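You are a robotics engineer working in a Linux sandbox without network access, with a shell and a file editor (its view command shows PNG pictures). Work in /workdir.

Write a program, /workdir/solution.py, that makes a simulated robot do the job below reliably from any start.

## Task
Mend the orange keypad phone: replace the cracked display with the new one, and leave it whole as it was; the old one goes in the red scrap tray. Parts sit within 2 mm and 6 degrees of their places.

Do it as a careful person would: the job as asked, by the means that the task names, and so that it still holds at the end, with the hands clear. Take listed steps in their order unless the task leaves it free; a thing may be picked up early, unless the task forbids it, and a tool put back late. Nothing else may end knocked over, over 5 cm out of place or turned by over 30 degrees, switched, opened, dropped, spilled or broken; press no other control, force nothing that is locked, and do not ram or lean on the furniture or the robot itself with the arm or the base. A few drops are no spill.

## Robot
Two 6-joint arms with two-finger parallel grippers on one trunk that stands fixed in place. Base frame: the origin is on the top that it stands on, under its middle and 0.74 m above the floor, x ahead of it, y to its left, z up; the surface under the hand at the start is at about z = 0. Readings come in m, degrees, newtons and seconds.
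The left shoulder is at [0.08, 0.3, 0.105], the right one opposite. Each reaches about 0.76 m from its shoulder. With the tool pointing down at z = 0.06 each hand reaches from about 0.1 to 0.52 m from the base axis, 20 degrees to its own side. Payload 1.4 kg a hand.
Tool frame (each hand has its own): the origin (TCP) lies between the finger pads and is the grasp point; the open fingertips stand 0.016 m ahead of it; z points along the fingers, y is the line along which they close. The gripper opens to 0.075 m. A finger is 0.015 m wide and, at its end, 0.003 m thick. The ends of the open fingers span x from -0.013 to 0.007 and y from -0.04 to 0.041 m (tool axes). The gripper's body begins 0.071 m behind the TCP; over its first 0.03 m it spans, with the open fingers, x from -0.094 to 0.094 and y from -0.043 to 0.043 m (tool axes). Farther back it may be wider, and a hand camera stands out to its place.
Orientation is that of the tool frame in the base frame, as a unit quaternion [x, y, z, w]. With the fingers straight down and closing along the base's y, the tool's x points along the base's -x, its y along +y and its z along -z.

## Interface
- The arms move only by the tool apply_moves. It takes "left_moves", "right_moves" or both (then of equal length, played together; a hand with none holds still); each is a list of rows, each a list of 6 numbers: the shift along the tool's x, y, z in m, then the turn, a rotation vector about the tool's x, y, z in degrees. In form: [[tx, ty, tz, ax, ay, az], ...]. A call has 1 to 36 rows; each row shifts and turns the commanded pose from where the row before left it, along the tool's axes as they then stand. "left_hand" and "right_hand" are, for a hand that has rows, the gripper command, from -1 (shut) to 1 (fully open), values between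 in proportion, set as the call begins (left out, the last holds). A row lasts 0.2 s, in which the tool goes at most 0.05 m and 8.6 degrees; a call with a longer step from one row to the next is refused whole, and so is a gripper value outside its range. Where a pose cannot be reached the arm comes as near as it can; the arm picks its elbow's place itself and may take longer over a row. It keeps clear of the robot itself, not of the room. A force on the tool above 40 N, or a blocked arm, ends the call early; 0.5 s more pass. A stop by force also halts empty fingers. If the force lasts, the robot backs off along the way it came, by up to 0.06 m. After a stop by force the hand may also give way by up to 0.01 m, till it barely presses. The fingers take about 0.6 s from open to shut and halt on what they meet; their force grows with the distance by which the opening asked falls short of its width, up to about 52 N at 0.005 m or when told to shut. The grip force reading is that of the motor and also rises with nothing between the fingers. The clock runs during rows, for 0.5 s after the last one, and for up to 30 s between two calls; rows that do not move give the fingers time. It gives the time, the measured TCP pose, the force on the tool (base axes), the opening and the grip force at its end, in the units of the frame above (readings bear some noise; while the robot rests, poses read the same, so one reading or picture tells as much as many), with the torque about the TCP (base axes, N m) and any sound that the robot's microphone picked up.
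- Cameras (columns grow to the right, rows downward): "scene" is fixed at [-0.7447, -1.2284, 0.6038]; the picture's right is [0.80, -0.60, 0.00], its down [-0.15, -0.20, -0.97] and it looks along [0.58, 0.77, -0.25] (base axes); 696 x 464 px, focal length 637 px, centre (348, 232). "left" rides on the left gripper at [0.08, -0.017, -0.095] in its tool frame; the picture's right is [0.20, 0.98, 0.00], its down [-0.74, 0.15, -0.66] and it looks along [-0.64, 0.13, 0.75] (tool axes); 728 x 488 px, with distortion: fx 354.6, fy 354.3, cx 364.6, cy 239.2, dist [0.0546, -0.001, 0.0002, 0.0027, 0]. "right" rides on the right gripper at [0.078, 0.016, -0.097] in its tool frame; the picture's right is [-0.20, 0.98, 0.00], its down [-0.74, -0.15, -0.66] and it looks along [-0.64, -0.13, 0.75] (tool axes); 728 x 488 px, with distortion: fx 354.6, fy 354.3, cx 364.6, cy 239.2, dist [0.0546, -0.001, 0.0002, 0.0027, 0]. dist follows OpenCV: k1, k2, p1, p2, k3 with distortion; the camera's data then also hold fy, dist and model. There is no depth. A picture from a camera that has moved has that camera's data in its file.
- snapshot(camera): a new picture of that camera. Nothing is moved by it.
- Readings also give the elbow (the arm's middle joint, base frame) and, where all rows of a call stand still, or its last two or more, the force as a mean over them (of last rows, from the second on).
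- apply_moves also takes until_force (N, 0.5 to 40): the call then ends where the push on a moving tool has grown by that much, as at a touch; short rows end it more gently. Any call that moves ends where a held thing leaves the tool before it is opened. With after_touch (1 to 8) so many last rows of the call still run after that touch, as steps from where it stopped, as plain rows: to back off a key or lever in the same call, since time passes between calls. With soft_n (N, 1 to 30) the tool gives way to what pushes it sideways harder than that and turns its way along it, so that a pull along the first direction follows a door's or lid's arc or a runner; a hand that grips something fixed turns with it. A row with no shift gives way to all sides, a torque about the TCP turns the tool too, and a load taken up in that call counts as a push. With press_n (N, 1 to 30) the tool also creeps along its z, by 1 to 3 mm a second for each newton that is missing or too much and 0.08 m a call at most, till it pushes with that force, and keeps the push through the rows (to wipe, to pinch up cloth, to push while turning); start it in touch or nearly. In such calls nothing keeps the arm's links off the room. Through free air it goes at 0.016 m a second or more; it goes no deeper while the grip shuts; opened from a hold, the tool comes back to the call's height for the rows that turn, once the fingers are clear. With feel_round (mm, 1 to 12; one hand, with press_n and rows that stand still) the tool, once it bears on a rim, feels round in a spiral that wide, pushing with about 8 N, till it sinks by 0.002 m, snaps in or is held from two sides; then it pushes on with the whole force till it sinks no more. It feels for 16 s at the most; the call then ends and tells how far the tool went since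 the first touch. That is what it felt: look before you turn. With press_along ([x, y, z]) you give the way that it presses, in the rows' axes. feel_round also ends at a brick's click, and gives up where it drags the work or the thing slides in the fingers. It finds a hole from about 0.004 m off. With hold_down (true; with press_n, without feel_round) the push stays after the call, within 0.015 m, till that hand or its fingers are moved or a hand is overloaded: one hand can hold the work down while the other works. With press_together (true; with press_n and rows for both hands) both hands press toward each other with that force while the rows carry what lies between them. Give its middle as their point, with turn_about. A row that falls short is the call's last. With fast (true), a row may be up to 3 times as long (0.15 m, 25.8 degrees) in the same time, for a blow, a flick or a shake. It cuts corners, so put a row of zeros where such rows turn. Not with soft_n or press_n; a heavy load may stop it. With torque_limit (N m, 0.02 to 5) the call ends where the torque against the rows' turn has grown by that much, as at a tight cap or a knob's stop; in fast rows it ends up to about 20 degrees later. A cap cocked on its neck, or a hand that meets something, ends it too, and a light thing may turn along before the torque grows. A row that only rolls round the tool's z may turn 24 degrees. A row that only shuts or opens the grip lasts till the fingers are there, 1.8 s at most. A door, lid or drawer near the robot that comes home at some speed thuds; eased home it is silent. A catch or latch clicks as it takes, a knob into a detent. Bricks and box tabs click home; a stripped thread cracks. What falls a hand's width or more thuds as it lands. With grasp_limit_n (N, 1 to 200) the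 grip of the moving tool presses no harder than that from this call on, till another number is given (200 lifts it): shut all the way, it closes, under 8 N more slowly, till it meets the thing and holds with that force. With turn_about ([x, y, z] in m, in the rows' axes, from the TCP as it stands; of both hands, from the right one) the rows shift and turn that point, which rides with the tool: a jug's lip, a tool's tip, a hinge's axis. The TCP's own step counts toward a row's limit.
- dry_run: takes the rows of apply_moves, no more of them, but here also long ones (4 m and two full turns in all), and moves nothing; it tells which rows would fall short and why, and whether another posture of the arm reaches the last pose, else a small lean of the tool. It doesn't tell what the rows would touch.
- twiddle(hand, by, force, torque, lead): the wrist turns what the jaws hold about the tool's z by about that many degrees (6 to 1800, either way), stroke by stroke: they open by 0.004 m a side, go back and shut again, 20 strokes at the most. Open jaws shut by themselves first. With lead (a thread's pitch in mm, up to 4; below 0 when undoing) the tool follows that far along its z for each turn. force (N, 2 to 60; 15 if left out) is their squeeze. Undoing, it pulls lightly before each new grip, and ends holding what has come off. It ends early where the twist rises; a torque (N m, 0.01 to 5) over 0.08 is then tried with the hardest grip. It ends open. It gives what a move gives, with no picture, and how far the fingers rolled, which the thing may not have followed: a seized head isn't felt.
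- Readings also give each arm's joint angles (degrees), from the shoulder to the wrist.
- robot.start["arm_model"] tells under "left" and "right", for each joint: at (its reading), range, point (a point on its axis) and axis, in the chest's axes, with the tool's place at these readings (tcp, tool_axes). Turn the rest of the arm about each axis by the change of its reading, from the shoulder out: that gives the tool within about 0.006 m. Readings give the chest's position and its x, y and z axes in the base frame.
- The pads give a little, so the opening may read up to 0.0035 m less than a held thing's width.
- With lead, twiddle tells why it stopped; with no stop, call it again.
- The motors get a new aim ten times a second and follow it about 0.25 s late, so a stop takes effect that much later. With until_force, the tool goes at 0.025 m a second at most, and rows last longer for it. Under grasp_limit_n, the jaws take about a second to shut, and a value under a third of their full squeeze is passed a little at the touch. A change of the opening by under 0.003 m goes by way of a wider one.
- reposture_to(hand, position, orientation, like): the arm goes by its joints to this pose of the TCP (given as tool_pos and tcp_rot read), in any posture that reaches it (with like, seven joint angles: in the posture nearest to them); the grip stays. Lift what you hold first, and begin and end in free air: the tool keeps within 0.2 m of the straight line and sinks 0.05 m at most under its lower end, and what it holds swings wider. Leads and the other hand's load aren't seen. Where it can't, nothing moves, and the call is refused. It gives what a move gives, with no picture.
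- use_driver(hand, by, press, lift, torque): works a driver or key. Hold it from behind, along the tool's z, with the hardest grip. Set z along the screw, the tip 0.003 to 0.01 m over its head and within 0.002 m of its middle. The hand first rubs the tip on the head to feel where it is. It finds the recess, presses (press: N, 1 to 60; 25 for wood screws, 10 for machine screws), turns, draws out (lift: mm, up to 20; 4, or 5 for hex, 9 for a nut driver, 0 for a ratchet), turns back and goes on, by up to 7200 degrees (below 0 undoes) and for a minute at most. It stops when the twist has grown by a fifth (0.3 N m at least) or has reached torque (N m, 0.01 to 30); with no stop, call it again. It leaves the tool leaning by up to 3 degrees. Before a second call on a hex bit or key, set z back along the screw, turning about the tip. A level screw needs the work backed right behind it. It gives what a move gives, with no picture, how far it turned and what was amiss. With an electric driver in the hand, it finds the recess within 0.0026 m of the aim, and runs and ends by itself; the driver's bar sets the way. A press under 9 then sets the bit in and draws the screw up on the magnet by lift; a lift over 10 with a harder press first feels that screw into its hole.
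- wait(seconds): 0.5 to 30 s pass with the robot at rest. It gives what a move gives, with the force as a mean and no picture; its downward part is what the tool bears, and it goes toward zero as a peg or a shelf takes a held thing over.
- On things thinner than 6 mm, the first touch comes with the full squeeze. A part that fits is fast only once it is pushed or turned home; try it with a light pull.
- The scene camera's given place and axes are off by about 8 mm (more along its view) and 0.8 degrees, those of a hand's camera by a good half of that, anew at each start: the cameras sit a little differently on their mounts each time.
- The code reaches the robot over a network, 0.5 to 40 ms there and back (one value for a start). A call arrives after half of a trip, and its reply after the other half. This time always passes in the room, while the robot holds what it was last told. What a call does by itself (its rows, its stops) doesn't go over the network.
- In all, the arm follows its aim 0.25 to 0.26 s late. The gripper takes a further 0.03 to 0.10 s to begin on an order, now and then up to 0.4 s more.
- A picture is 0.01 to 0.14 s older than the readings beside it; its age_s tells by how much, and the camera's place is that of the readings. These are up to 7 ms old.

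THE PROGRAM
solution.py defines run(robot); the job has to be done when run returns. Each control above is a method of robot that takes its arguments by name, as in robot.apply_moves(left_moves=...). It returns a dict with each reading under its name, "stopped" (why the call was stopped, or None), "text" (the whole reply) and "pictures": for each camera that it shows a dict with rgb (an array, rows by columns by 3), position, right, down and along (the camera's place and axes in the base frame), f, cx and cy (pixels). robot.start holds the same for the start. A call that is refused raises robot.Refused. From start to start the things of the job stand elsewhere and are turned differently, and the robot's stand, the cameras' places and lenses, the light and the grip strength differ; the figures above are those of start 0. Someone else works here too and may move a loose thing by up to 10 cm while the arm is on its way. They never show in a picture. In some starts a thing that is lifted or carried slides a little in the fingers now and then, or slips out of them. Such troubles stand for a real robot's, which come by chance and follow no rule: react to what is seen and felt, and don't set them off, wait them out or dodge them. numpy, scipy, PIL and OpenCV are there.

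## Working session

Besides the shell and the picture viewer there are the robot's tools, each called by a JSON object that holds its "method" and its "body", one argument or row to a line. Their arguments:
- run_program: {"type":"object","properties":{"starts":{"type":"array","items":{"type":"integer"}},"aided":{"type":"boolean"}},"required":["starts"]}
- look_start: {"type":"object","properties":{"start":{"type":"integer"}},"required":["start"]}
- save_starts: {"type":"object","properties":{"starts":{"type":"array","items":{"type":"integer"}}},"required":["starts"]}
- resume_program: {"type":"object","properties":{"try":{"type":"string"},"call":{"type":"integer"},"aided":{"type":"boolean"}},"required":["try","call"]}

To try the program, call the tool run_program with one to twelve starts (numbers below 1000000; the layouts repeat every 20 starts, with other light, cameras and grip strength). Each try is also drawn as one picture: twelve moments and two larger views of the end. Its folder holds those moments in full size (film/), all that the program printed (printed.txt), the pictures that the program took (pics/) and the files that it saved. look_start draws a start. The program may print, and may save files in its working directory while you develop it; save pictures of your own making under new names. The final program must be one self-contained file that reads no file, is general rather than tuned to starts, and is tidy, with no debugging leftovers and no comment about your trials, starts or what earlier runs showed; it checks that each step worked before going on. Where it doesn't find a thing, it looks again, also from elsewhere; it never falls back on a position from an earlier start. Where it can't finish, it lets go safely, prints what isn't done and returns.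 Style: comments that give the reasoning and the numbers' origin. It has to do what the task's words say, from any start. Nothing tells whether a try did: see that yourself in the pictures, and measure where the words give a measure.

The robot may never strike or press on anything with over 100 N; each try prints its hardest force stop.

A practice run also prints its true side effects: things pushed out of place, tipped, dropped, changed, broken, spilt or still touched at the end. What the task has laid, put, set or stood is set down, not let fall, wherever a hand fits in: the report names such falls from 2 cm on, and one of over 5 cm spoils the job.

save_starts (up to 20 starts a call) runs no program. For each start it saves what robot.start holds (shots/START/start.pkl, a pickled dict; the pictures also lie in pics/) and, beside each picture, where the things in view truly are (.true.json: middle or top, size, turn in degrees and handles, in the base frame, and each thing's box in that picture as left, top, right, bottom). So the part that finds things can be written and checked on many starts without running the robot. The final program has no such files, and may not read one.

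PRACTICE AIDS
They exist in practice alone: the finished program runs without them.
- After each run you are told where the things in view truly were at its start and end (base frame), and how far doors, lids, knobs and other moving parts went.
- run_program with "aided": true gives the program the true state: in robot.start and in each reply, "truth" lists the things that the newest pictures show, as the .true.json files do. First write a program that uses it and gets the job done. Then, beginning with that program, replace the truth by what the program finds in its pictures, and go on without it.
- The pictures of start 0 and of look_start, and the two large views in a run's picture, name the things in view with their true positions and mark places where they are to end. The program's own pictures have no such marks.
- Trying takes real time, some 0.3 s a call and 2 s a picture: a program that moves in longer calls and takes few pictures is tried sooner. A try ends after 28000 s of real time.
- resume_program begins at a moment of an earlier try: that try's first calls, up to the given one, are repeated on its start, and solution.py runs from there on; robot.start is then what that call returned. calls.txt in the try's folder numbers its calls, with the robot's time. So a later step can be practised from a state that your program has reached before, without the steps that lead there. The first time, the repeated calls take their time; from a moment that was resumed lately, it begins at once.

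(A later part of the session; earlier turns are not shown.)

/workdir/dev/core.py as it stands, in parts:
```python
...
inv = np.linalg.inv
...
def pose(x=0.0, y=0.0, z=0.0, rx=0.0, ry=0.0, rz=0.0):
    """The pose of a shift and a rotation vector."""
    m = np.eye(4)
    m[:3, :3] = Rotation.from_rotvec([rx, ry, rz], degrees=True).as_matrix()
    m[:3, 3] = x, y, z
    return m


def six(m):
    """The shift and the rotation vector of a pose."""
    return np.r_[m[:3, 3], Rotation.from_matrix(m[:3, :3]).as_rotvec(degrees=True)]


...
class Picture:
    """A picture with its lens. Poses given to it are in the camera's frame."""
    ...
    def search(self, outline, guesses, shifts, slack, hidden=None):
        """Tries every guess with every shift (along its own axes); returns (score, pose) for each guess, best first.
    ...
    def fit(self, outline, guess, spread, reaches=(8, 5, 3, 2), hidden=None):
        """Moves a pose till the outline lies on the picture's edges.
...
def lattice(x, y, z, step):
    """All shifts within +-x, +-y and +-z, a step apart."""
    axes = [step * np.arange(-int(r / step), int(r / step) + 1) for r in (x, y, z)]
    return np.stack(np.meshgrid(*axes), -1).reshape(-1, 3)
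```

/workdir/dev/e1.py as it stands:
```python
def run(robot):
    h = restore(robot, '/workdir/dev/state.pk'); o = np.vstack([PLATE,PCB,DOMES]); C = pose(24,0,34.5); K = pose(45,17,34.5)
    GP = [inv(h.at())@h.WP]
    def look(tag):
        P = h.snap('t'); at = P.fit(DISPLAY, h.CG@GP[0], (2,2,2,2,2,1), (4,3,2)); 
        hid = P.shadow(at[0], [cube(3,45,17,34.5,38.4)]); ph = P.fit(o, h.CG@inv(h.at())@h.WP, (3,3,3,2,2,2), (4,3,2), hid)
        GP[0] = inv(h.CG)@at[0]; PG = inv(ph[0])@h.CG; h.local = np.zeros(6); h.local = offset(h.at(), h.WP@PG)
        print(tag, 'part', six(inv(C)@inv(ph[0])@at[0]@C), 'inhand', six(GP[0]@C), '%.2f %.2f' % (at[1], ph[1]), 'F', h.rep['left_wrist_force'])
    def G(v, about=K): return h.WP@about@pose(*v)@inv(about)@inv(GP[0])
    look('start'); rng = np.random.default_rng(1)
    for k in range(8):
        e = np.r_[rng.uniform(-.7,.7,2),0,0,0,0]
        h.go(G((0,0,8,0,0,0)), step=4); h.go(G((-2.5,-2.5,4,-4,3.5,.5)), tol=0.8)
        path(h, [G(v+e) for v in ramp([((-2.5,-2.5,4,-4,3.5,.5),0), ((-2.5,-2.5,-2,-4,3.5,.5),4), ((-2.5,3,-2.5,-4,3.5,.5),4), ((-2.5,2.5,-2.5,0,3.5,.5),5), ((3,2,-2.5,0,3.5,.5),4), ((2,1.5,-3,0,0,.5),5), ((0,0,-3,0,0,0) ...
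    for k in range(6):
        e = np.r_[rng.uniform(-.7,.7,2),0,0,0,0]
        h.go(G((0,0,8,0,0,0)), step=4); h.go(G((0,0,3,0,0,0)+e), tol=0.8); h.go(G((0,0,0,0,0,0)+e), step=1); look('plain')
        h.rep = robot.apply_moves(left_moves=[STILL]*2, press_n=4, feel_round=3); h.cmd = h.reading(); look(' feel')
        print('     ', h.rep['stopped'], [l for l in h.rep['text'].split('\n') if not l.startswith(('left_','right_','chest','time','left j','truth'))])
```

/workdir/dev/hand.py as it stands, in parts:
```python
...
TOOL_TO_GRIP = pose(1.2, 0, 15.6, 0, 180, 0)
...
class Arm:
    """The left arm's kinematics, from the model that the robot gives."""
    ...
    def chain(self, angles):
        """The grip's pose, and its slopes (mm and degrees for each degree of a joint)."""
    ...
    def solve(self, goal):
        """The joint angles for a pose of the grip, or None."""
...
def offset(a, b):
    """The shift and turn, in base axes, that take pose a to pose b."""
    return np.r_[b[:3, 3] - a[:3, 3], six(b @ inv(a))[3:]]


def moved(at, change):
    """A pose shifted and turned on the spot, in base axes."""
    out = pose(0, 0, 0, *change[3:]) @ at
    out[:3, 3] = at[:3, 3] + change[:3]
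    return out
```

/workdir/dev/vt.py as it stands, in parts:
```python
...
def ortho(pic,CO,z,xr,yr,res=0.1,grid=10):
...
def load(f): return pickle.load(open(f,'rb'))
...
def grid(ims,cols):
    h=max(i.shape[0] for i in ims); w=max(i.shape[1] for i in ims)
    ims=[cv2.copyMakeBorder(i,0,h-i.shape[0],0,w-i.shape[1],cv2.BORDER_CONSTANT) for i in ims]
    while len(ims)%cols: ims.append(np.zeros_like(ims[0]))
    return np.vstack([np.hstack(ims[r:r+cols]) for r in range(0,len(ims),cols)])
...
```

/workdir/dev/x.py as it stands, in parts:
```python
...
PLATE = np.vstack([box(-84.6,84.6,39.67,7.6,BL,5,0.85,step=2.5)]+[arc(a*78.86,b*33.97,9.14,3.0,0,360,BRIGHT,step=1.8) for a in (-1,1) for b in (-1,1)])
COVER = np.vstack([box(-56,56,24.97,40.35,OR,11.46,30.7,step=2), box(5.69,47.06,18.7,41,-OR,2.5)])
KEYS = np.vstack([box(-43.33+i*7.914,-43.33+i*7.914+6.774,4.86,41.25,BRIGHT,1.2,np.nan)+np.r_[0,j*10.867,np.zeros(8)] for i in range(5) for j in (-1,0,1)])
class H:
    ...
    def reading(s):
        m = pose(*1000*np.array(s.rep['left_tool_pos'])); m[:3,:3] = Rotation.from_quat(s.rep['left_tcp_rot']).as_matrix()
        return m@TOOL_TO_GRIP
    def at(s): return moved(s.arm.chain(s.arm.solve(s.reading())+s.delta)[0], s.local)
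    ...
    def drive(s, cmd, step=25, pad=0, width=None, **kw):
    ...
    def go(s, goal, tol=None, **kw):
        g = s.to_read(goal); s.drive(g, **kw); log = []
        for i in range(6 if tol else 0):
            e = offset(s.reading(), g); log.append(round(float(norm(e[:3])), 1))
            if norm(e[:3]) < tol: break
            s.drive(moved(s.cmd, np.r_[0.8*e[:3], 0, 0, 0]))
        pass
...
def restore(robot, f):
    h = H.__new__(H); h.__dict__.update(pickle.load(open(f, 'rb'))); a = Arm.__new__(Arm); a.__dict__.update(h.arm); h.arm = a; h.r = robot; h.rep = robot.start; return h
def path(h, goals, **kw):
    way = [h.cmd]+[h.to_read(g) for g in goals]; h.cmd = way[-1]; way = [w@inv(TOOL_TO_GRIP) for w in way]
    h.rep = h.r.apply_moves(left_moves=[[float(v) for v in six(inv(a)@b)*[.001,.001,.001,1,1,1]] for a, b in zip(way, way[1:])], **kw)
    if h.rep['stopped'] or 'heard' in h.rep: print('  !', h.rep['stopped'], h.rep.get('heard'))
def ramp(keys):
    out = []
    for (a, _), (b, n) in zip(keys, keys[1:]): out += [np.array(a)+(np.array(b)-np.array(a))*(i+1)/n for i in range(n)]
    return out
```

```bash
cd /workdir; cat runs/013*/printed.txt | cut -c1-300
```

```text
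start part [-0.   -0.01  0.87  0.2  -0.08  0.07] inhand [ 0.34  0.06 -0.03  0.31 -0.23 -0.28] 0.99 0.95 F [0.3, 1.2, 0.1]
tilt part [-1.6  -2.16  2.43 -1.18  0.6   0.3 ] inhand [ 0.27  0.05  0.07  0.17 -0.17 -0.4 ] 0.97 0.95 F [1.5, -0.1, 4.5]
tilt part [-1.69 -0.45  2.29 -0.66  0.21  0.17] inhand [ 0.31  0.02  0.01  0.11 -0.21 -0.47] 0.99 0.95 F [0.9, 0.6, 3.5]
tilt part [-1.94 -2.    2.5  -1.3   0.43  0.37] inhand [ 0.2  -0.02  0.15  0.01 -0.14 -0.62] 0.99 0.95 F [1.6, 0.2, 4.5]
tilt part [-1.4  -0.17  2.3  -0.03  0.29  0.38] inhand [ 0.23  0.01  0.14  0.28 -0.09 -0.34] 0.96 0.95 F [0.3, -0.4, 4.9]
tilt part [-0.39 -1.48  2.05 -1.04 -0.12  0.05] inhand [ 0.21  0.    0.12  0.11 -0.16 -0.52] 0.99 0.95 F [1.3, -0.1, 2.9]
tilt part [-0.36 -0.08  0.8  -0.57  0.43  0.32] inhand [ 0.24 -0.05  0.12  0.04 -0.15 -0.55] 0.98 0.95 F [2.0, -0.4, 2.6]
tilt part [-0.7  -0.    0.62  0.01  0.09  0.23] inhand [ 0.19  0.    0.17  0.26 -0.16 -0.31] 1.00 0.95 F [1.1, -0.2, 1.6]
tilt part [-1.92 -1.92  2.57 -0.89  0.26  0.03] inhand [ 0.17  0.01  0.19  0.13 -0.16 -0.49] 0.99 0.95 F [0.4, -0.7, 3.5]
plain part [-1.09 -1.2   2.45 -0.78  0.06 -0.22] inhand [ 0.25 -0.03  0.08  0.   -0.23 -0.63] 0.98 0.95 F [-0.1, 0.1, -0.5]
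 feel part [-0.62 -0.47  0.98  1.29 -0.77  0.19] inhand [ 0.25  0.03  0.08  0.27 -0.07 -0.41] 1.00 0.95 F [0.7, 1.4, 5.0]
      None ['the left tool went since the first touch: [-0.0001, 0.0003, -0.001]']
plain part [ 0.23 -4.16  1.92 -0.97 -0.09 -0.45] inhand [ 0.34  0.03 -0.01  0.09 -0.11 -0.5 ] 0.99 0.95 F [-0.4, 0.1, 7.4]
 feel part [ 0.02 -4.15  1.78 -3.22  1.35 -0.73] inhand [ 0.35  0.01 -0.   -0.05 -0.22 -0.55] 0.98 0.95 F [-2.4, 0.4, 6.7]
      None ['the left tool went since the first touch: [0.0002, 0.0006, -0.0001]']
plain part [-0.02  0.1   0.62 -0.14  0.32  0.44] inhand [ 0.28  0.03  0.09  0.27 -0.29 -0.31] 0.98 0.95 F [-1.0, 0.6, 6.6]
 feel part [ 0.05  0.17  0.78  0.18  0.96 -0.03] inhand [ 0.27  0.03  0.1   0.1  -0.38 -0.36] 1.00 0.95 F [-4.0, 1.1, 6.6]
      None ['the left tool went since the first touch: [0.0003, 0.0, 0.0001]']
plain part [0.08 0.11 0.42 0.35 0.14 0.34] inhand [ 0.35  0.04  0.04  0.14 -0.44 -0.31] 0.98 0.95 F [1.3, -1.3, 8.0]
 feel part [ 0.09  0.18  0.74  0.14  0.99 -0.01] inhand [ 0.29  0.03  0.1   0.09 -0.46 -0.37] 1.00 0.95 F [-1.0, -0.7, 6.3]
      None ['the left tool went since the first touch: [0.0003, 0.0001, 0.0003]']
plain part [0.05 0.09 0.55 0.47 0.22 0.28] inhand [ 0.29  0.02  0.12  0.08 -0.48 -0.34] 0.99 0.95 F [1.1, -0.8, 8.1]
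 feel part [ 0.12  0.12  0.48  0.58 -0.05  0.11] inhand [ 0.34  0.06  0.08  0.15 -0.56 -0.24] 0.97 0.95 F [-3.8, 2.1, 5.4]
      None ['the left tool went since the first touch: [0.0, -0.0001, 0.0]']
plain part [ 0.16 -0.25  0.53  0.79 -0.43  0.19] inhand [ 0.37  0.08  0.03  0.2  -0.57 -0.21] 0.98 0.95 F [-0.2, -0.1, 8.8]
 feel part [ 0.11 -0.22  0.55  1.47 -0.44  0.82] inhand [ 0.47  0.15 -0.09  0.23 -0.5  -0.18] 0.95 0.95 F [1.4, 1.3, 7.6]
      None ['the left tool went since the first touch: [-0.0002, -0.0002, 0.0001]']
```

```bash
cd /workdir; python3 - <<'E'
s=open('dev/e1.py').read()
s=s[:s.index("    for k in range(8)")]+'''    for k in range(10):
        e = np.r_[rng.uniform(-.7,.7,2),0,0,0,0]; R, Q = -6, 5
        h.go(G((0,0,8,0,0,0)), step=4); h.go(G((-2.5,-2.5,4,R,Q,.5)), tol=0.8)
        keys = [((-2.5,-2.5,4,R,Q,.5),0), ((-2.5,-2.5,-.5,R,Q,.5),4), ((-2.5,5,-1,R,Q,.5),5), ((-2.5,4,-1.5,0,Q,.5),5), ((6,2,-1.5,0,Q,.5),5), ((4,2,-2.5,0,0,.5),5), ((0,0,-3,0,0,0),3)]
        if k < 2:
            look('   above')
            for i in range(6): path(h, [G(v+e) for v in ramp(keys[i:i+2])]); look('   %d' % i)
        else: path(h, [G(v+e) for v in ramp(keys)]); look('tilt')
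'''
s=s.replace("six(inv(C)@inv(ph[0])@at[0]@C), 'inhand', six(GP[0]@C)", "six(inv(C)@inv(ph[0])@at[0]@C), 'K', six(inv(K)@inv(ph[0])@at[0]@K)[:3]")
open('dev/e1.py','w').write(s)
E
cat dev/core.py dev/hand.py dev/x.py dev/e1.py > solution.py
```

```text
(no output)
```

{"method": "resume_program", "body": {
  "try": "012_start2",
  "call": 52
}}

```text
start 2: the program ran to its end; ended at 170 s after 88 calls; force stops 0; side effects: kp cracked is still touched; picture: runs/014_start2/film.png
truly, at the start (base frame, m): new display middle [0.165, 0.096, 0.016], turned -107.0 degrees; white key mat middle [0.234, 0.188, 0.038], turned -90.0 degrees; green keypad phone body middle [0.258, 0.188, 0.031], turned -90.0 degrees; orange front cover middle [0.258, 0.188, 0.036], turned -90.0 degrees; cracked display middle [0.282, 0.188, 0.036], turned -90.0 degrees; scrap tray top [0.328, 0.038, 0.004], turned -90.0 degrees; phone rebuild leaflet middle [0.527, -0.352, 0.133], turned -90.0 degrees; keypad phone leaflet middle [0.538, 0.23, 0.133], turned -90.0 degrees; stripped grey chassis middle [0.273, -0.352, 0.027], turned -90.0 degrees; beige parts board middle [0.258, 0.348, 0.007], turned -90.0 degrees; teal logic board middle [0.313, -0.141, 0.016], turned -90.0 degrees; white parts board middle [0.273, -0.187, 0.007], turned -90.0 degrees; square camera module middle [0.259, -0.179, 0.018], turned -90.0 degrees; blue earphone socket middle [0.259, -0.131, 0.017], turned -90.0 degrees; green port board middle [0.213, -0.145, 0.016], turned -90.0 degrees; grey parts board middle [0.273, -0.517, 0.009], turned -90.0 degrees
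truly, at the end (base frame, m): new display middle [0.165, 0.096, 0.016], turned -107.0 degrees; white key mat middle [0.222, 0.306, 0.018], turned -90.0 degrees; green keypad phone body middle [0.258, 0.188, 0.031], turned -90.0 degrees; steel display retainer middle [0.301, 0.351, 0.009], turned -90.0 degrees; orange front cover middle [0.243, 0.4, 0.011], turned -90.0 degrees; cracked display middle [0.282, 0.188, 0.037], turned -90.0 degrees; scrap tray top [0.328, 0.038, 0.004], turned -90.0 degrees; phone rebuild leaflet middle [0.527, -0.352, 0.133], turned -90.0 degrees; black spares board middle [0.165, 0.096, 0.007], turned -107.0 degrees; red scrap tray middle [0.328, 0.038, 0.01], turned -90.0 degrees; stripped grey chassis middle [0.273, -0.352, 0.027], turned -90.0 degrees; beige parts board middle [0.258, 0.348, 0.007], turned -90.0 degrees; teal logic board middle [0.313, -0.141, 0.016], turned -90.0 degrees; white parts board middle [0.273, -0.187, 0.007], turned -90.0 degrees; square camera module middle [0.259, -0.179, 0.018], turned -90.0 degrees; blue earphone socket middle [0.259, -0.131, 0.017], turned -90.0 degrees
start part [ 0.   -0.01  0.86  0.21 -0.09  0.07] K [-0.02  0.01  0.95] 0.99 0.95 F [0.3, 1.2, 0.1]
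   above part [-2.42 -4.04  7.23 -5.97  4.76  0.2 ] K [-2.63 -4.15  3.73] 0.90 0.94 F [-4.7, 0.0, -0.7]
   0 part [-2.58 -2.02  3.96 -6.19  4.76  0.57] K [-2.9  -2.01  0.39] 0.98 0.93 F [0.0, -0.5, 0.7]
   1 part [-1.87  0.17  4.2  -7.06  4.94  0.64] K [-2.22  0.16  0.3 ] 0.98 0.93 F [0.9, -1.3, 2.0]
   2 part [-1.96 -0.07  2.4  -1.51  4.37  0.7 ] K [-2.25  0.16  0.36] 0.98 0.95 F [-1.2, -0.3, 1.2]
   3 part [-1.67 -0.03  2.78 -0.52  6.25  0.92] K [-2.08  0.3   0.35] 0.98 0.96 F [1.9, -1.7, 1.1]
   4 part [-1.62 -0.07  1.98 -1.05  1.35  0.93] K [-1.91  0.27  1.18] 0.98 0.95 F [1.2, -0.1, 4.5]
   5 part [-1.88 -0.28  2.4  -0.74  0.16  0.23] K [-1.95 -0.2   2.12] 0.99 0.95 F [2.3, -0.7, 3.7]
   above part [-1.38 -2.58  6.97 -5.9   4.33  0.54] K [-1.67 -2.55  3.64] 0.84 0.94 F [-0.4, 0.6, -0.3]
   0 part [-3.73 -2.25  4.84 -5.92  4.87  0.3 ] K [-3.97 -2.33  1.3 ] 0.98 0.93 F [0.5, -1.1, 0.5]
   1 part [-2.52  0.11  4.01 -6.55  4.76  0.98] K [-2.96  0.25  0.32] 0.98 0.91 F [0.9, -2.2, 0.7]
   2 part [-2.57 -0.06  2.56 -1.51  4.79  0.88] K [-2.92  0.23  0.36] 0.98 0.95 F [-1.3, 0.2, 1.9]
   3 part [-0.66 -0.06  2.69 -0.81  6.14  0.85] K [-1.05  0.23  0.21] 0.88 0.96 F [-1.7, -0.1, 0.0]
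   4 part [-0.16 -0.18  1.08 -1.37  0.96  1.  ] K [-0.47  0.18  0.32] 0.98 0.95 F [-1.3, 0.7, 0.7]
   5 part [-0.38 -0.02  0.78 -0.22  0.56  0.76] K [-0.61  0.25  0.51] 0.99 0.95 F [0.5, 0.6, 1.9]
tilt part [-0.53  0.09  0.65 -0.42  0.23  0.44] K [-0.66  0.25  0.44] 0.97 0.95 F [0.8, 0.2, 3.0]
tilt part [-0.14  0.19  0.67 -0.37  0.23  0.13] K [-0.18  0.23  0.48] 0.97 0.95 F [0.9, 1.1, 1.1]
tilt part [-0.17  0.11  0.72 -0.24  0.31  0.22] K [-0.23  0.19  0.53] 0.98 0.95 F [0.9, -0.3, 1.2]
tilt part [-0.14  0.14  0.94 -0.86  0.3   0.05] K [-0.16  0.16  0.58] 0.98 0.95 F [2.7, -1.6, 3.5]
tilt part [-0.18  0.12  0.86 -0.55  0.42  0.34] K [-0.28  0.24  0.54] 0.98 0.95 F [1.5, -0.6, 2.3]
tilt part [-0.03  0.07  0.93 -0.95  0.4   0.38] K [-0.14  0.2   0.5 ] 0.98 0.95 F [4.1, -1.3, 2.3]
tilt part [0.57 6.07 2.26 0.61 0.29 0.52] K [0.42 6.26 2.33] 0.93 0.96 F [0.4, 0.1, 3.5]
tilt part [-0.14  0.15  0.91 -0.35  0.72 -0.04] K [-0.13  0.14  0.54] 0.99 0.95 F [2.0, 0.3, 2.3]
```

```bash
cd /workdir; cat runs/014*/printed.txt | head -8 | cut -c1-300
```

```text
start part [ 0.   -0.01  0.86  0.21 -0.09  0.07] K [-0.02  0.01  0.95] 0.99 0.95 F [0.3, 1.2, 0.1]
   above part [-2.42 -4.04  7.23 -5.97  4.76  0.2 ] K [-2.63 -4.15  3.73] 0.90 0.94 F [-4.7, 0.0, -0.7]
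   0 part [-2.58 -2.02  3.96 -6.19  4.76  0.57] K [-2.9  -2.01  0.39] 0.98 0.93 F [0.0, -0.5, 0.7]
   1 part [-1.87  0.17  4.2  -7.06  4.94  0.64] K [-2.22  0.16  0.3 ] 0.98 0.93 F [0.9, -1.3, 2.0]
   2 part [-1.96 -0.07  2.4  -1.51  4.37  0.7 ] K [-2.25  0.16  0.36] 0.98 0.95 F [-1.2, -0.3, 1.2]
   3 part [-1.67 -0.03  2.78 -0.52  6.25  0.92] K [-2.08  0.3   0.35] 0.98 0.96 F [1.9, -1.7, 1.1]
   4 part [-1.62 -0.07  1.98 -1.05  1.35  0.93] K [-1.91  0.27  1.18] 0.98 0.95 F [1.2, -0.1, 4.5]
   5 part [-1.88 -0.28  2.4  -0.74  0.16  0.23] K [-1.95 -0.2   2.12] 0.99 0.95 F [2.3, -0.7, 3.7]
```

```bash
cd /workdir; cp dev/e1.py dev/e_ins.py; cat > dev/e1.py <<'E'
def run(robot):
    h = restore(robot, '/workdir/dev/state.pk'); A = h.arm; c0 = h.cmd; q0 = A.solve(c0); rng = np.random.default_rng(0); log = []
    base = A.solve(moved(c0, np.r_[0,0,-7,0,0,0]))
    for i in range(50):
        q = base+rng.uniform(-1,1,6)*[.7,.5,.5,1.5,1.5,1.5]
        h.drive(A.chain(q)[0], pad=3); r = h.rep
        log.append((q, np.array(r['left_joint angles'])[Arm.JOINTS], r['left_wrist_force'], r.get('left_mean force'), r['left_moment'], A.chain(A.solve(h.reading()))[1]))
    pickle.dump(log, open('/workdir/dev/stiff.pk', 'wb'))
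E
cat dev/core.py dev/hand.py dev/x.py dev/e1.py > solution.py
```

```text
(no output)
```

{"method": "resume_program", "body": {
  "try": "012_start2",
  "call": 52
}}

```text
start 2: the program ran to its end; ended at 130 s after 50 calls; force stops 0; side effects: kp cracked is still touched; picture: runs/015_start2/film.png
truly, at the start (base frame, m): new display middle [0.165, 0.096, 0.016], turned -107.0 degrees; white key mat middle [0.234, 0.188, 0.038], turned -90.0 degrees; green keypad phone body middle [0.258, 0.188, 0.031], turned -90.0 degrees; orange front cover middle [0.258, 0.188, 0.036], turned -90.0 degrees; cracked display middle [0.282, 0.188, 0.036], turned -90.0 degrees; scrap tray top [0.328, 0.038, 0.004], turned -90.0 degrees; phone rebuild leaflet middle [0.527, -0.352, 0.133], turned -90.0 degrees; keypad phone leaflet middle [0.538, 0.23, 0.133], turned -90.0 degrees; stripped grey chassis middle [0.273, -0.352, 0.027], turned -90.0 degrees; beige parts board middle [0.258, 0.348, 0.007], turned -90.0 degrees; teal logic board middle [0.313, -0.141, 0.016], turned -90.0 degrees; white parts board middle [0.273, -0.187, 0.007], turned -90.0 degrees; square camera module middle [0.259, -0.179, 0.018], turned -90.0 degrees; blue earphone socket middle [0.259, -0.131, 0.017], turned -90.0 degrees; green port board middle [0.213, -0.145, 0.016], turned -90.0 degrees; grey parts board middle [0.273, -0.517, 0.009], turned -90.0 degrees
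truly, at the end (base frame, m): new display middle [0.165, 0.096, 0.016], turned -107.0 degrees; white key mat middle [0.222, 0.306, 0.018], turned -90.0 degrees; green keypad phone body middle [0.258, 0.188, 0.031], turned -90.0 degrees; steel display retainer middle [0.301, 0.351, 0.009], turned -90.0 degrees; orange front cover middle [0.243, 0.4, 0.011], turned -90.0 degrees; cracked display middle [0.282, 0.188, 0.036], turned -90.0 degrees; scrap tray top [0.328, 0.038, 0.004], turned -90.0 degrees; phone rebuild leaflet middle [0.527, -0.352, 0.133], turned -90.0 degrees; black spares board middle [0.165, 0.096, 0.007], turned -107.0 degrees; red scrap tray middle [0.328, 0.038, 0.01], turned -90.0 degrees; stripped grey chassis middle [0.273, -0.352, 0.027], turned -90.0 degrees; beige parts board middle [0.258, 0.348, 0.007], turned -90.0 degrees; teal logic board middle [0.313, -0.141, 0.016], turned -90.0 degrees; white parts board middle [0.273, -0.187, 0.007], turned -90.0 degrees; square camera module middle [0.259, -0.179, 0.018], turned -90.0 degrees; blue earphone socket middle [0.259, -0.131, 0.017], turned -90.0 degrees
```

```bash
cd /workdir; python3 - <<'E'
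import pickle,numpy as np
np.set_printoptions(precision=2,suppress=True,linewidth=170)
L=pickle.load(open('dev/stiff.pk','rb'))
lag=np.array([l[0]-l[1] for l in L])
for idx in (2,3):
  tau=[]
  for l in L:
    J=l[5]; F=np.array(l[idx]); M=np.array(l[4])+np.cross([-0.0012*-1,0,0.0156],F)
    tau.append(-(J[:3].T@F*180/np.pi/1000+J[3:].T@M))
  tau=np.array(tau)
  for j in range(6):
    p=np.polyfit(np.radians(lag[:,j]),tau[:,j],1); print(idx,j,p,np.corrcoef(lag[:,j],tau[:,j])[0,1].round(2),lag[:,j].mean().round(2),lag[:,j].std().round(2))
for l in L[:6]: print(l[0]-l[1],l[2],l[3],l[4])
E
```

```text
2 0 [48.25  0.08] 0.74 0.09 0.22
2 1 [39.5   0.48] 0.54 0.84 0.27
2 2 [75.28  0.11] 0.68 0.63 0.28
2 3 [ 8.54 -0.03] 0.45 -1.04 0.81
2 4 [8.56 0.02] 0.54 -0.07 0.56
2 5 [7.18 0.03] 0.79 -0.08 0.47
3 0 [44.51  0.11] 0.79 0.09 0.22
3 1 [41.44  0.46] 0.52 0.84 0.27
3 2 [100.11  -0.12] 0.78 0.63 0.28
3 3 [9.33 0.  ] 0.43 -1.04 0.81
3 4 [9.11 0.  ] 0.71 -0.07 0.56
3 5 [7.99 0.03] 0.82 -0.08 0.47
[ 0.1   0.32  0.45 -2.7   0.6   0.53] [0.5, 1.2, 4.8] [-0.1, 1.57, 4.81] [-0.12, 0.07, -0.1]
[ 0.05  0.78  0.85 -0.04  0.61 -1.1 ] [1.5, -0.6, 4.8] [2.38, -0.43, 4.73] [-0.09, 0.01, 0.05]
[ 0.    0.49  0.84 -2.02  0.25  0.02] [1.3, 0.7, 4.5] [1.84, 0.91, 4.81] [-0.07, 0.07, 0.04]
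[-0.18  0.58  0.34 -2.38  0.27  0.23] [-1.1, -0.7, 2.9] [-1.32, 0.3, 3.53] [-0.01, 0.04, -0.03]
[0.07 0.74 1.01 0.19 0.12 0.04] [2.1, -0.6, 4.7] [2.57, -0.01, 4.92] [-0.03, 0.04, 0.0]
[ 0.17  0.74  0.25 -0.49 -0.06 -0.28] [1.1, 0.2, 3.5] [0.33, 0.62, 3.57] [-0.06, 0.01, 0.05]
```

```bash
cd /workdir
python3 - <<'E'
exec(open('dev/core.py').read()); exec(open('dev/hand.py').read())
import pickle,json,glob
np.set_printoptions(precision=0,suppress=True,linewidth=170)
for s in range(20):
    T={}
    for f in glob.glob('shots/%d/pics/*.true.json'%s):
        for t in json.load(open(f))['things']: T[t['name']]=t
    st=pickle.load(open('shots/%d/start.pkl'%s,'rb')); A=Arm(st)
    def g(n): 
        t=T.get(n); return None if t is None else np.r_[1000*np.array(t['centre'][:2]),t['yaw']+90]
    nd=g('new display') if 'new display' in T else g('black spares board')
    q=None if nd is None else A.solve(pose(nd[0],nd[1],45,rz=nd[2]))
    print(s,'ph',g('orange front cover'),'nd',nd,'tray',g('red scrap tray'),'leaf',g('keypad phone leaflet'),'q',q,'tool',1000*np.array(st['left_tool_pos']), A.points[0])
E
```

```text
0 ph [208. 188.   0.] nd [157.  71.   4.] tray [278.  38.   0.] leaf [511. 150.   5.] q [ 58.   1. 119.  61.  90.  62.] tool [398. 297. 125.] [ 60. 300.  64.]
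1 ph [308. 338.   0.] nd [199. 208. -14.] tray [361. 193. 168.] leaf [576. 354.  -6.] q [ 29. -12. 130.  62.  90.  15.] tool [397. 297. 116.] [ 60. 300.  64.]
2 ph [258. 188.   0.] nd [165.  96. -17.] tray None leaf [538. 230.   0.] q [ 56.  -0. 119.  61.  90.  39.] tool [399. 297. 118.] [ 60. 300.  64.]
3 ph [258. 288.   0.] nd [149. 200.  -9.] tray [328. 138.   0.] leaf [529. 296.   7.] q [ 39. -21. 137.  65.  90.  30.] tool [396. 297. 114.] [ 60. 300.  64.]
4 ph [308. 238.   0.] nd [193. 126.  10.] tray None leaf [540. 333.  -1.] q [ 43.  -4. 124.  61.  90.  53.] tool [397. 297. 116.] [ 60. 300.  64.]
5 ph [208. 238.   0.] nd [128. 148. -13.] tray None leaf [451. 350.   1.] q [ 55. -15. 132.  63.  90.  42.] tool [304. 298. 144.] [ 60. 300.  64.]
6 ph [308. 188.   0.] nd [248.  11.  21.] tray None leaf None q [50. 20. 96. 64. 90. 71.] tool [397. 297. 104.] [ 60. 300.  64.]
7 ph [308. 238.   0.] nd [198. 114.  -4.] tray [378.  88.   0.] leaf [551. 300.  -4.] q [ 46.   0. 119.  61.  90.  42.] tool [398. 297. 113.] [ 60. 300.  64.]
8 ph [258. 288.   0.] nd [146. 183. -25.] tray [322. 167. 251.] leaf [549. 193.   4.] q [ 47. -18. 134.  63.  90.  22.] tool [396. 297. 113.] [ 60. 300.  64.]
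9 ph [308. 238.   0.] nd [262.  59. -25.] tray [378.  88.   0.] leaf [560. 252.  -4.] q [47. 20. 96. 64. 90. 22.] tool [399. 297. 120.] [ 60. 300.  64.]
10 ph [258. 188.   0.] nd [186.  41. -28.] tray [328.  38.   0.] leaf [544. 206.  -6.] q [ 59.  13. 104.  62.  90.  31.] tool [397. 297. 114.] [ 60. 300.  64.]
11 ph [258. 188.   0.] nd [207. -12.  10.] tray [328.  38.   0.] leaf [521.  91.  -4.] q [58. 20. 95. 64. 90. 68.] tool [399. 297. 116.] [ 60. 300.  64.]
12 ph [308. 188.   0.] nd [257.  83.  27.] tray None leaf [589. 188.  -3.] q [ 40.  10. 109.  61.  90.  67.] tool [399. 299. 117.] [ 60. 300.  64.]
13 ph [258. 188.   0.] nd [201.  46.   5.] tray [328.  38.   0.] leaf [511. 254.   1.] q [ 53.  10. 108.  62.  90.  58.] tool [398. 297. 113.] [ 60. 300.  64.]
14 ph [308. 288.   0.] nd [255. 128.  17.] tray [378. 138.   0.] leaf [588. 349.  -8.] q [ 34.   5. 114.  61.  90.  51.] tool [397. 297. 114.] [ 60. 300.  64.]
15 ph [308. 238.   0.] nd [225. 126.   9.] tray [378.  88.   0.] leaf [598. 220.   6.] q [ 38.   1. 118.  61.  90.  47.] tool [399. 297. 111.] [ 60. 300.  64.]
16 ph [258. 188.   0.] nd [149.  57. -30.] tray [328.  38.   0.] leaf [568. 120.  -1.] q [ 64.   7. 112.  61.  90.  34.] tool [397. 297. 114.] [ 60. 300.  64.]
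17 ph [258. 288.   0.] nd [207.  83.   2.] tray [337. 185. 207.] leaf [548. 242.   4.] q [ 48.   6. 114.  61.  90.  50.] tool [397. 297. 113.] [ 60. 300.  64.]
18 ph [308. 338.   0.] nd [188. 247.  -8.] tray [363. 241. -89.] leaf [552. 306.  -4.] q [ 19. -18. 135.  64.  90.  11.] tool [397. 297. 104.] [ 60. 300.  64.]
19 ph [258. 288.   0.] nd [199. 172.  -5.] tray [323. 182.  19.] leaf [523. 228.  -1.] q [ 36.  -8. 127.  61.  90.  31.] tool [398. 297. 109.] [ 60. 300.  64.]
```

```bash
cd /workdir; cat > dev/e1.py <<'E'
def run(robot):
    h = H(robot); A = h.arm
    def st(tag): print(tag, 'read', six(h.reading()), 'lag', offset(h.reading(), h.cmd), 'lagq', A.solve(h.cmd)-A.solve(h.reading()), h.rep['left_wrist_force'], h.rep.get('left_mean force'))
    h.drive(h.cmd, pad=2); st('zero')
    print(robot.dry_run(left_moves=[[0,0,0.01,0,0,0]])['text'][:600])
    for p in [(300,300,120),(200,300,120),(200,100,80)]: h.drive(pose(*p), pad=2); st(p)
    g = pose(200,100,80); t = g@inv(TOOL_TO_GRIP)
    h.rep = robot.reposture_to(hand='left', position=list(t[:3,3]/1000), orientation=list(Rotation.from_matrix(t[:3,:3]).as_quat()), like=h.rep['left_joint angles']); st('repost'); print(h.rep['time_s'])
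    for p in [(200,100,80),(200,300,80),(150,200,60),(350,200,70),(300,450,60),(300,100,60),(200,0,60),(300,300,70)]: h.drive(pose(*p), pad=2); st(p)
E
cat dev/core.py dev/hand.py dev/x.py dev/e1.py > solution.py
```

```text
(no output)
```

{"method": "run_program", "body": {
  "starts": [18]
}}

```text
start 18: the program ran to its end; ended at 29 s after 14 calls; force stops 0; side effects: none; picture: runs/016_start18/film.png
truly, at the start (base frame, m): new display middle [0.188, 0.247, 0.016], turned -98.0 degrees; white key mat middle [0.284, 0.338, 0.038], turned -90.0 degrees; green keypad phone body middle [0.308, 0.338, 0.031], turned -90.0 degrees; steel display retainer middle [0.329, 0.338, 0.037], turned -90.0 degrees; orange front cover middle [0.308, 0.338, 0.036], turned -90.0 degrees; cracked display middle [0.332, 0.338, 0.036], turned -90.0 degrees; scrap tray top [0.363, 0.241, 0.004], turned -179.0 degrees; red scrap tray middle [0.363, 0.241, 0.01], turned -179.0 degrees; keypad phone leaflet middle [0.552, 0.306, 0.133], turned -94.0 degrees; stripped grey chassis middle [0.323, -0.202, 0.027], turned -90.0 degrees; grey parts board middle [0.323, -0.367, 0.009], turned -90.0 degrees; slim black battery middle [0.247, -0.367, 0.017], turned 0.0 degrees; phone rebuild leaflet middle [0.577, -0.202, 0.133], turned -90.0 degrees; black spares board middle [0.188, 0.247, 0.007], turned -98.0 degrees; beige parts board middle [0.308, 0.498, 0.007], turned -90.0 degrees; silver shield cover middle [0.379, -0.071, 0.013], turned -90.0 degrees
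truly, at the end (base frame, m): new display middle [0.188, 0.247, 0.016], turned -98.0 degrees; white key mat middle [0.284, 0.338, 0.038], turned -90.0 degrees; green keypad phone body middle [0.308, 0.338, 0.031], turned -90.0 degrees; steel display retainer middle [0.329, 0.338, 0.037], turned -90.0 degrees; orange front cover middle [0.308, 0.338, 0.036], turned -90.0 degrees; cracked display middle [0.332, 0.338, 0.036], turned -90.0 degrees; scrap tray top [0.363, 0.241, 0.004], turned -179.0 degrees; red scrap tray middle [0.363, 0.241, 0.01], turned -179.0 degrees; black spares board middle [0.188, 0.247, 0.007], turned -98.0 degrees; stripped grey chassis middle [0.323, -0.202, 0.027], turned -90.0 degrees; grey parts board middle [0.323, -0.367, 0.009], turned -90.0 degrees; slim black battery middle [0.247, -0.367, 0.017], turned 0.0 degrees; phone rebuild leaflet middle [0.577, -0.202, 0.133], turned -90.0 degrees; beige parts board middle [0.308, 0.498, 0.007], turned -90.0 degrees; keypad phone leaflet middle [0.552, 0.306, 0.133], turned -94.0 degrees; silver shield cover middle [0.379, -0.071, 0.013], turned -90.0 degrees
zero read [395.36 296.87  88.03  -0.11   1.26   0.  ] lag [-0.1  0.2  0.  -0.  -0.   0. ] lagq [-0.03 -0.02  0.04 -0.01  0.   -0.03] [-0.2, 0.0, 0.1] [0.01, -0.34, 0.08]
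every row is in reach
(300, 300, 120) read [301.14 300.04 119.91  -0.23   0.23  -0.11] lag [-1.14 -0.04  0.09  0.23 -0.23  0.11] lagq [ 0.13 -0.47  0.43 -0.19  0.23  0.25] [0.2, -0.8, -0.5] [1.8, -0.3, 0.18]
(200, 300, 120) read [200.5  299.94 121.2   -0.23  -0.    -0.11] lag [-0.5   0.06 -1.2   0.23  0.    0.11] lagq [ 0.18 -0.14  0.36 -0.23  0.23  0.29] [1.6, -0.4, 0.9] [0.93, 0.51, 0.78]
(200, 100, 80) read [198.24 101.41  79.61  -0.34   0.57   0.  ] lag [ 1.76 -1.41  0.39  0.34 -0.57 -0.  ] lagq [ 0.37  0.32 -0.52  0.06  0.65  0.37] [-1.2, 1.0, -0.4] [-1.99, 1.68, -1.25]
repost read [198.04 100.71  79.81  -0.34   0.57  -0.11] lag [ 1.96 -0.71  0.19  0.34 -0.57  0.11] lagq [ 0.22  0.23 -0.38  0.01  0.65  0.34] [-0.9, 0.1, 1.0] None
8.2
(200, 100, 80) read [198.04 100.71  79.81  -0.34   0.57  -0.11] lag [ 1.96 -0.71  0.19  0.34 -0.57  0.11] lagq [ 0.22  0.23 -0.38  0.01  0.65  0.34] [-0.5, 1.0, -0.5] [-0.29, 0.91, -0.6]
(200, 300, 80) read [202.23 299.17  81.    -0.11  -0.11   0.  ] lag [-2.23  0.83 -1.    0.11  0.11 -0.  ] lagq [-0.14 -0.39  0.5  -0.    0.11 -0.14] [0.2, -0.3, 0.6] [0.72, -0.52, 0.19]
(150, 200, 60) read [149.41 199.48  61.61  -0.46   0.34  -0.11] lag [ 0.59  0.52 -1.61  0.46 -0.34  0.11] lagq [ 0.33  0.06  0.27 -0.34  0.57  0.45] [0.7, -0.6, 0.3] [0.1, 0.08, 1.43]
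(350, 200, 70) read [347.86 199.24  71.5   -0.23  -0.23   0.11] lag [ 2.14  0.76 -1.5   0.23  0.23 -0.11] lagq [-0.13  0.73 -0.57  0.13  0.15 -0.24] [-2.2, -0.7, 0.1] [-3.35, 0.47, -1.43]
(300, 450, 60) read [297.34 449.99  60.01   0.34   0.23   0.11] lag [ 2.66  0.01 -0.01 -0.34 -0.23 -0.11] lagq [ 0.    0.45 -0.58  0.09 -0.41 -0.11] [-1.9, -0.7, -0.4] [-2.13, -1.11, -1.02]
(300, 100, 60) read [300.1   99.68  60.6   -0.46  -0.    -0.11] lag [-0.1   0.32 -0.6   0.46  0.    0.11] lagq [ 0.15  0.21 -0.13  0.19  0.38  0.26] [-1.7, 0.9, -1.1] [-1.79, 1.89, -1.13]
(200, 0, 60) read [198.21  -1.89  60.31  -0.34   0.34  -0.11] lag [ 1.79  1.89 -0.31  0.34 -0.34  0.11] lagq [-0.17 -0.05  0.08  0.09  0.47 -0.06] [-1.6, 1.0, -0.7] [-1.08, 1.76, -0.59]
(300, 300, 70) read [300.46 300.33  69.3    0.11  -0.23   0.11] lag [-0.46 -0.33  0.7  -0.11  0.23 -0.11] lagq [ 0.01  0.1  -0.23  0.36 -0.11 -0.1 ] [-1.7, -1.2, -0.6] [-2.64, -0.05, -1.24]
```

```bash
cd /workdir; head -12 runs/016*/printed.txt | cut -c1-250
```

```text
zero read [395.36 296.87  88.03  -0.11   1.26   0.  ] lag [-0.1  0.2  0.  -0.  -0.   0. ] lagq [-0.03 -0.02  0.04 -0.01  0.   -0.03] [-0.2, 0.0, 0.1] [0.01, -0.34, 0.08]
every row is in reach
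(300, 300, 120) read [301.14 300.04 119.91  -0.23   0.23  -0.11] lag [-1.14 -0.04  0.09  0.23 -0.23  0.11] lagq [ 0.13 -0.47  0.43 -0.19  0.23  0.25] [0.2, -0.8, -0.5] [1.8, -0.3, 0.18]
(200, 300, 120) read [200.5  299.94 121.2   -0.23  -0.    -0.11] lag [-0.5   0.06 -1.2   0.23  0.    0.11] lagq [ 0.18 -0.14  0.36 -0.23  0.23  0.29] [1.6, -0.4, 0.9] [0.93, 0.51, 0.78]
(200, 100, 80) read [198.24 101.41  79.61  -0.34   0.57   0.  ] lag [ 1.76 -1.41  0.39  0.34 -0.57 -0.  ] lagq [ 0.37  0.32 -0.52  0.06  0.65  0.37] [-1.2, 1.0, -0.4] [-1.99, 1.68, -1.25]
repost read [198.04 100.71  79.81  -0.34   0.57  -0.11] lag [ 1.96 -0.71  0.19  0.34 -0.57  0.11] lagq [ 0.22  0.23 -0.38  0.01  0.65  0.34] [-0.9, 0.1, 1.0] None
8.2
(200, 100, 80) read [198.04 100.71  79.81  -0.34   0.57  -0.11] lag [ 1.96 -0.71  0.19  0.34 -0.57  0.11] lagq [ 0.22  0.23 -0.38  0.01  0.65  0.34] [-0.5, 1.0, -0.5] [-0.29, 0.91, -0.6]
(200, 300, 80) read [202.23 299.17  81.    -0.11  -0.11   0.  ] lag [-2.23  0.83 -1.    0.11  0.11 -0.  ] lagq [-0.14 -0.39  0.5  -0.    0.11 -0.14] [0.2, -0.3, 0.6] [0.72, -0.52, 0.19]
(150, 200, 60) read [149.41 199.48  61.61  -0.46   0.34  -0.11] lag [ 0.59  0.52 -1.61  0.46 -0.34  0.11] lagq [ 0.33  0.06  0.27 -0.34  0.57  0.45] [0.7, -0.6, 0.3] [0.1, 0.08, 1.43]
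(350, 200, 70) read [347.86 199.24  71.5   -0.23  -0.23   0.11] lag [ 2.14  0.76 -1.5   0.23  0.23 -0.11] lagq [-0.13  0.73 -0.57  0.13  0.15 -0.24] [-2.2, -0.7, 0.1] [-3.35, 0.47, -1.43]
(300, 450, 60) read [297.34 449.99  60.01   0.34   0.23   0.11] lag [ 2.66  0.01 -0.01 -0.34 -0.23 -0.11] lagq [ 0.    0.45 -0.58  0.09 -0.41 -0.11] [-1.9, -0.7, -0.4] [-2.13, -1.11, -1.02]
```

```bash
cd /workdir
python3 - <<'E'
exec(open('dev/core.py').read()); exec(open('dev/hand.py').read()); exec(open('dev/x.py').read()); exec(open('dev/vt.py').read())
ims=[]
def cam(f):
    d=load(f); P=Picture(d['pic']); g=d['CG']@inv(d['at'])@d['WP']; return d,P,g
d,P,g=cam('runs/009_start2/s1.pkl'); g=P.fit(np.vstack([PLATE,COVER,KEYS]),P.search(COVER,[g],lattice(20,20,12,2),4)[0][1],(5,5,5,4,4,4),(8,6,4,3))[0]
ims.append(ortho(d['pic'],g,20,(0,140),(-210,-90),0.25))
ims.append(ortho(d['pic'],g,6,(-90,90),(70,250),0.35))
d,P,g=cam('runs/009_start2/d_pre.pkl'); ims.append(ortho(d['pic'],g,20,(0,140),(-210,-90),0.25))
d,P,g=cam('runs/009_start2/q1.pkl'); ims.append(ortho(d['pic'],g,16,(-80,90),(100,250),0.3))
d,P,g=cam('runs/009_start2/r_laid.pkl'); ims.append(ortho(d['pic'],g,10,(10,90),(130,200),0.14))
d=load('runs/004_start2/d1.pkl'); ims.append(cv2.rotate(d['pic']['rgb'][:,100:660,::-1],cv2.ROTATE_180))
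cv2.imwrite('v/m.jpg',grid(ims,3),[1,90])
E
```

```text
(no output)
```

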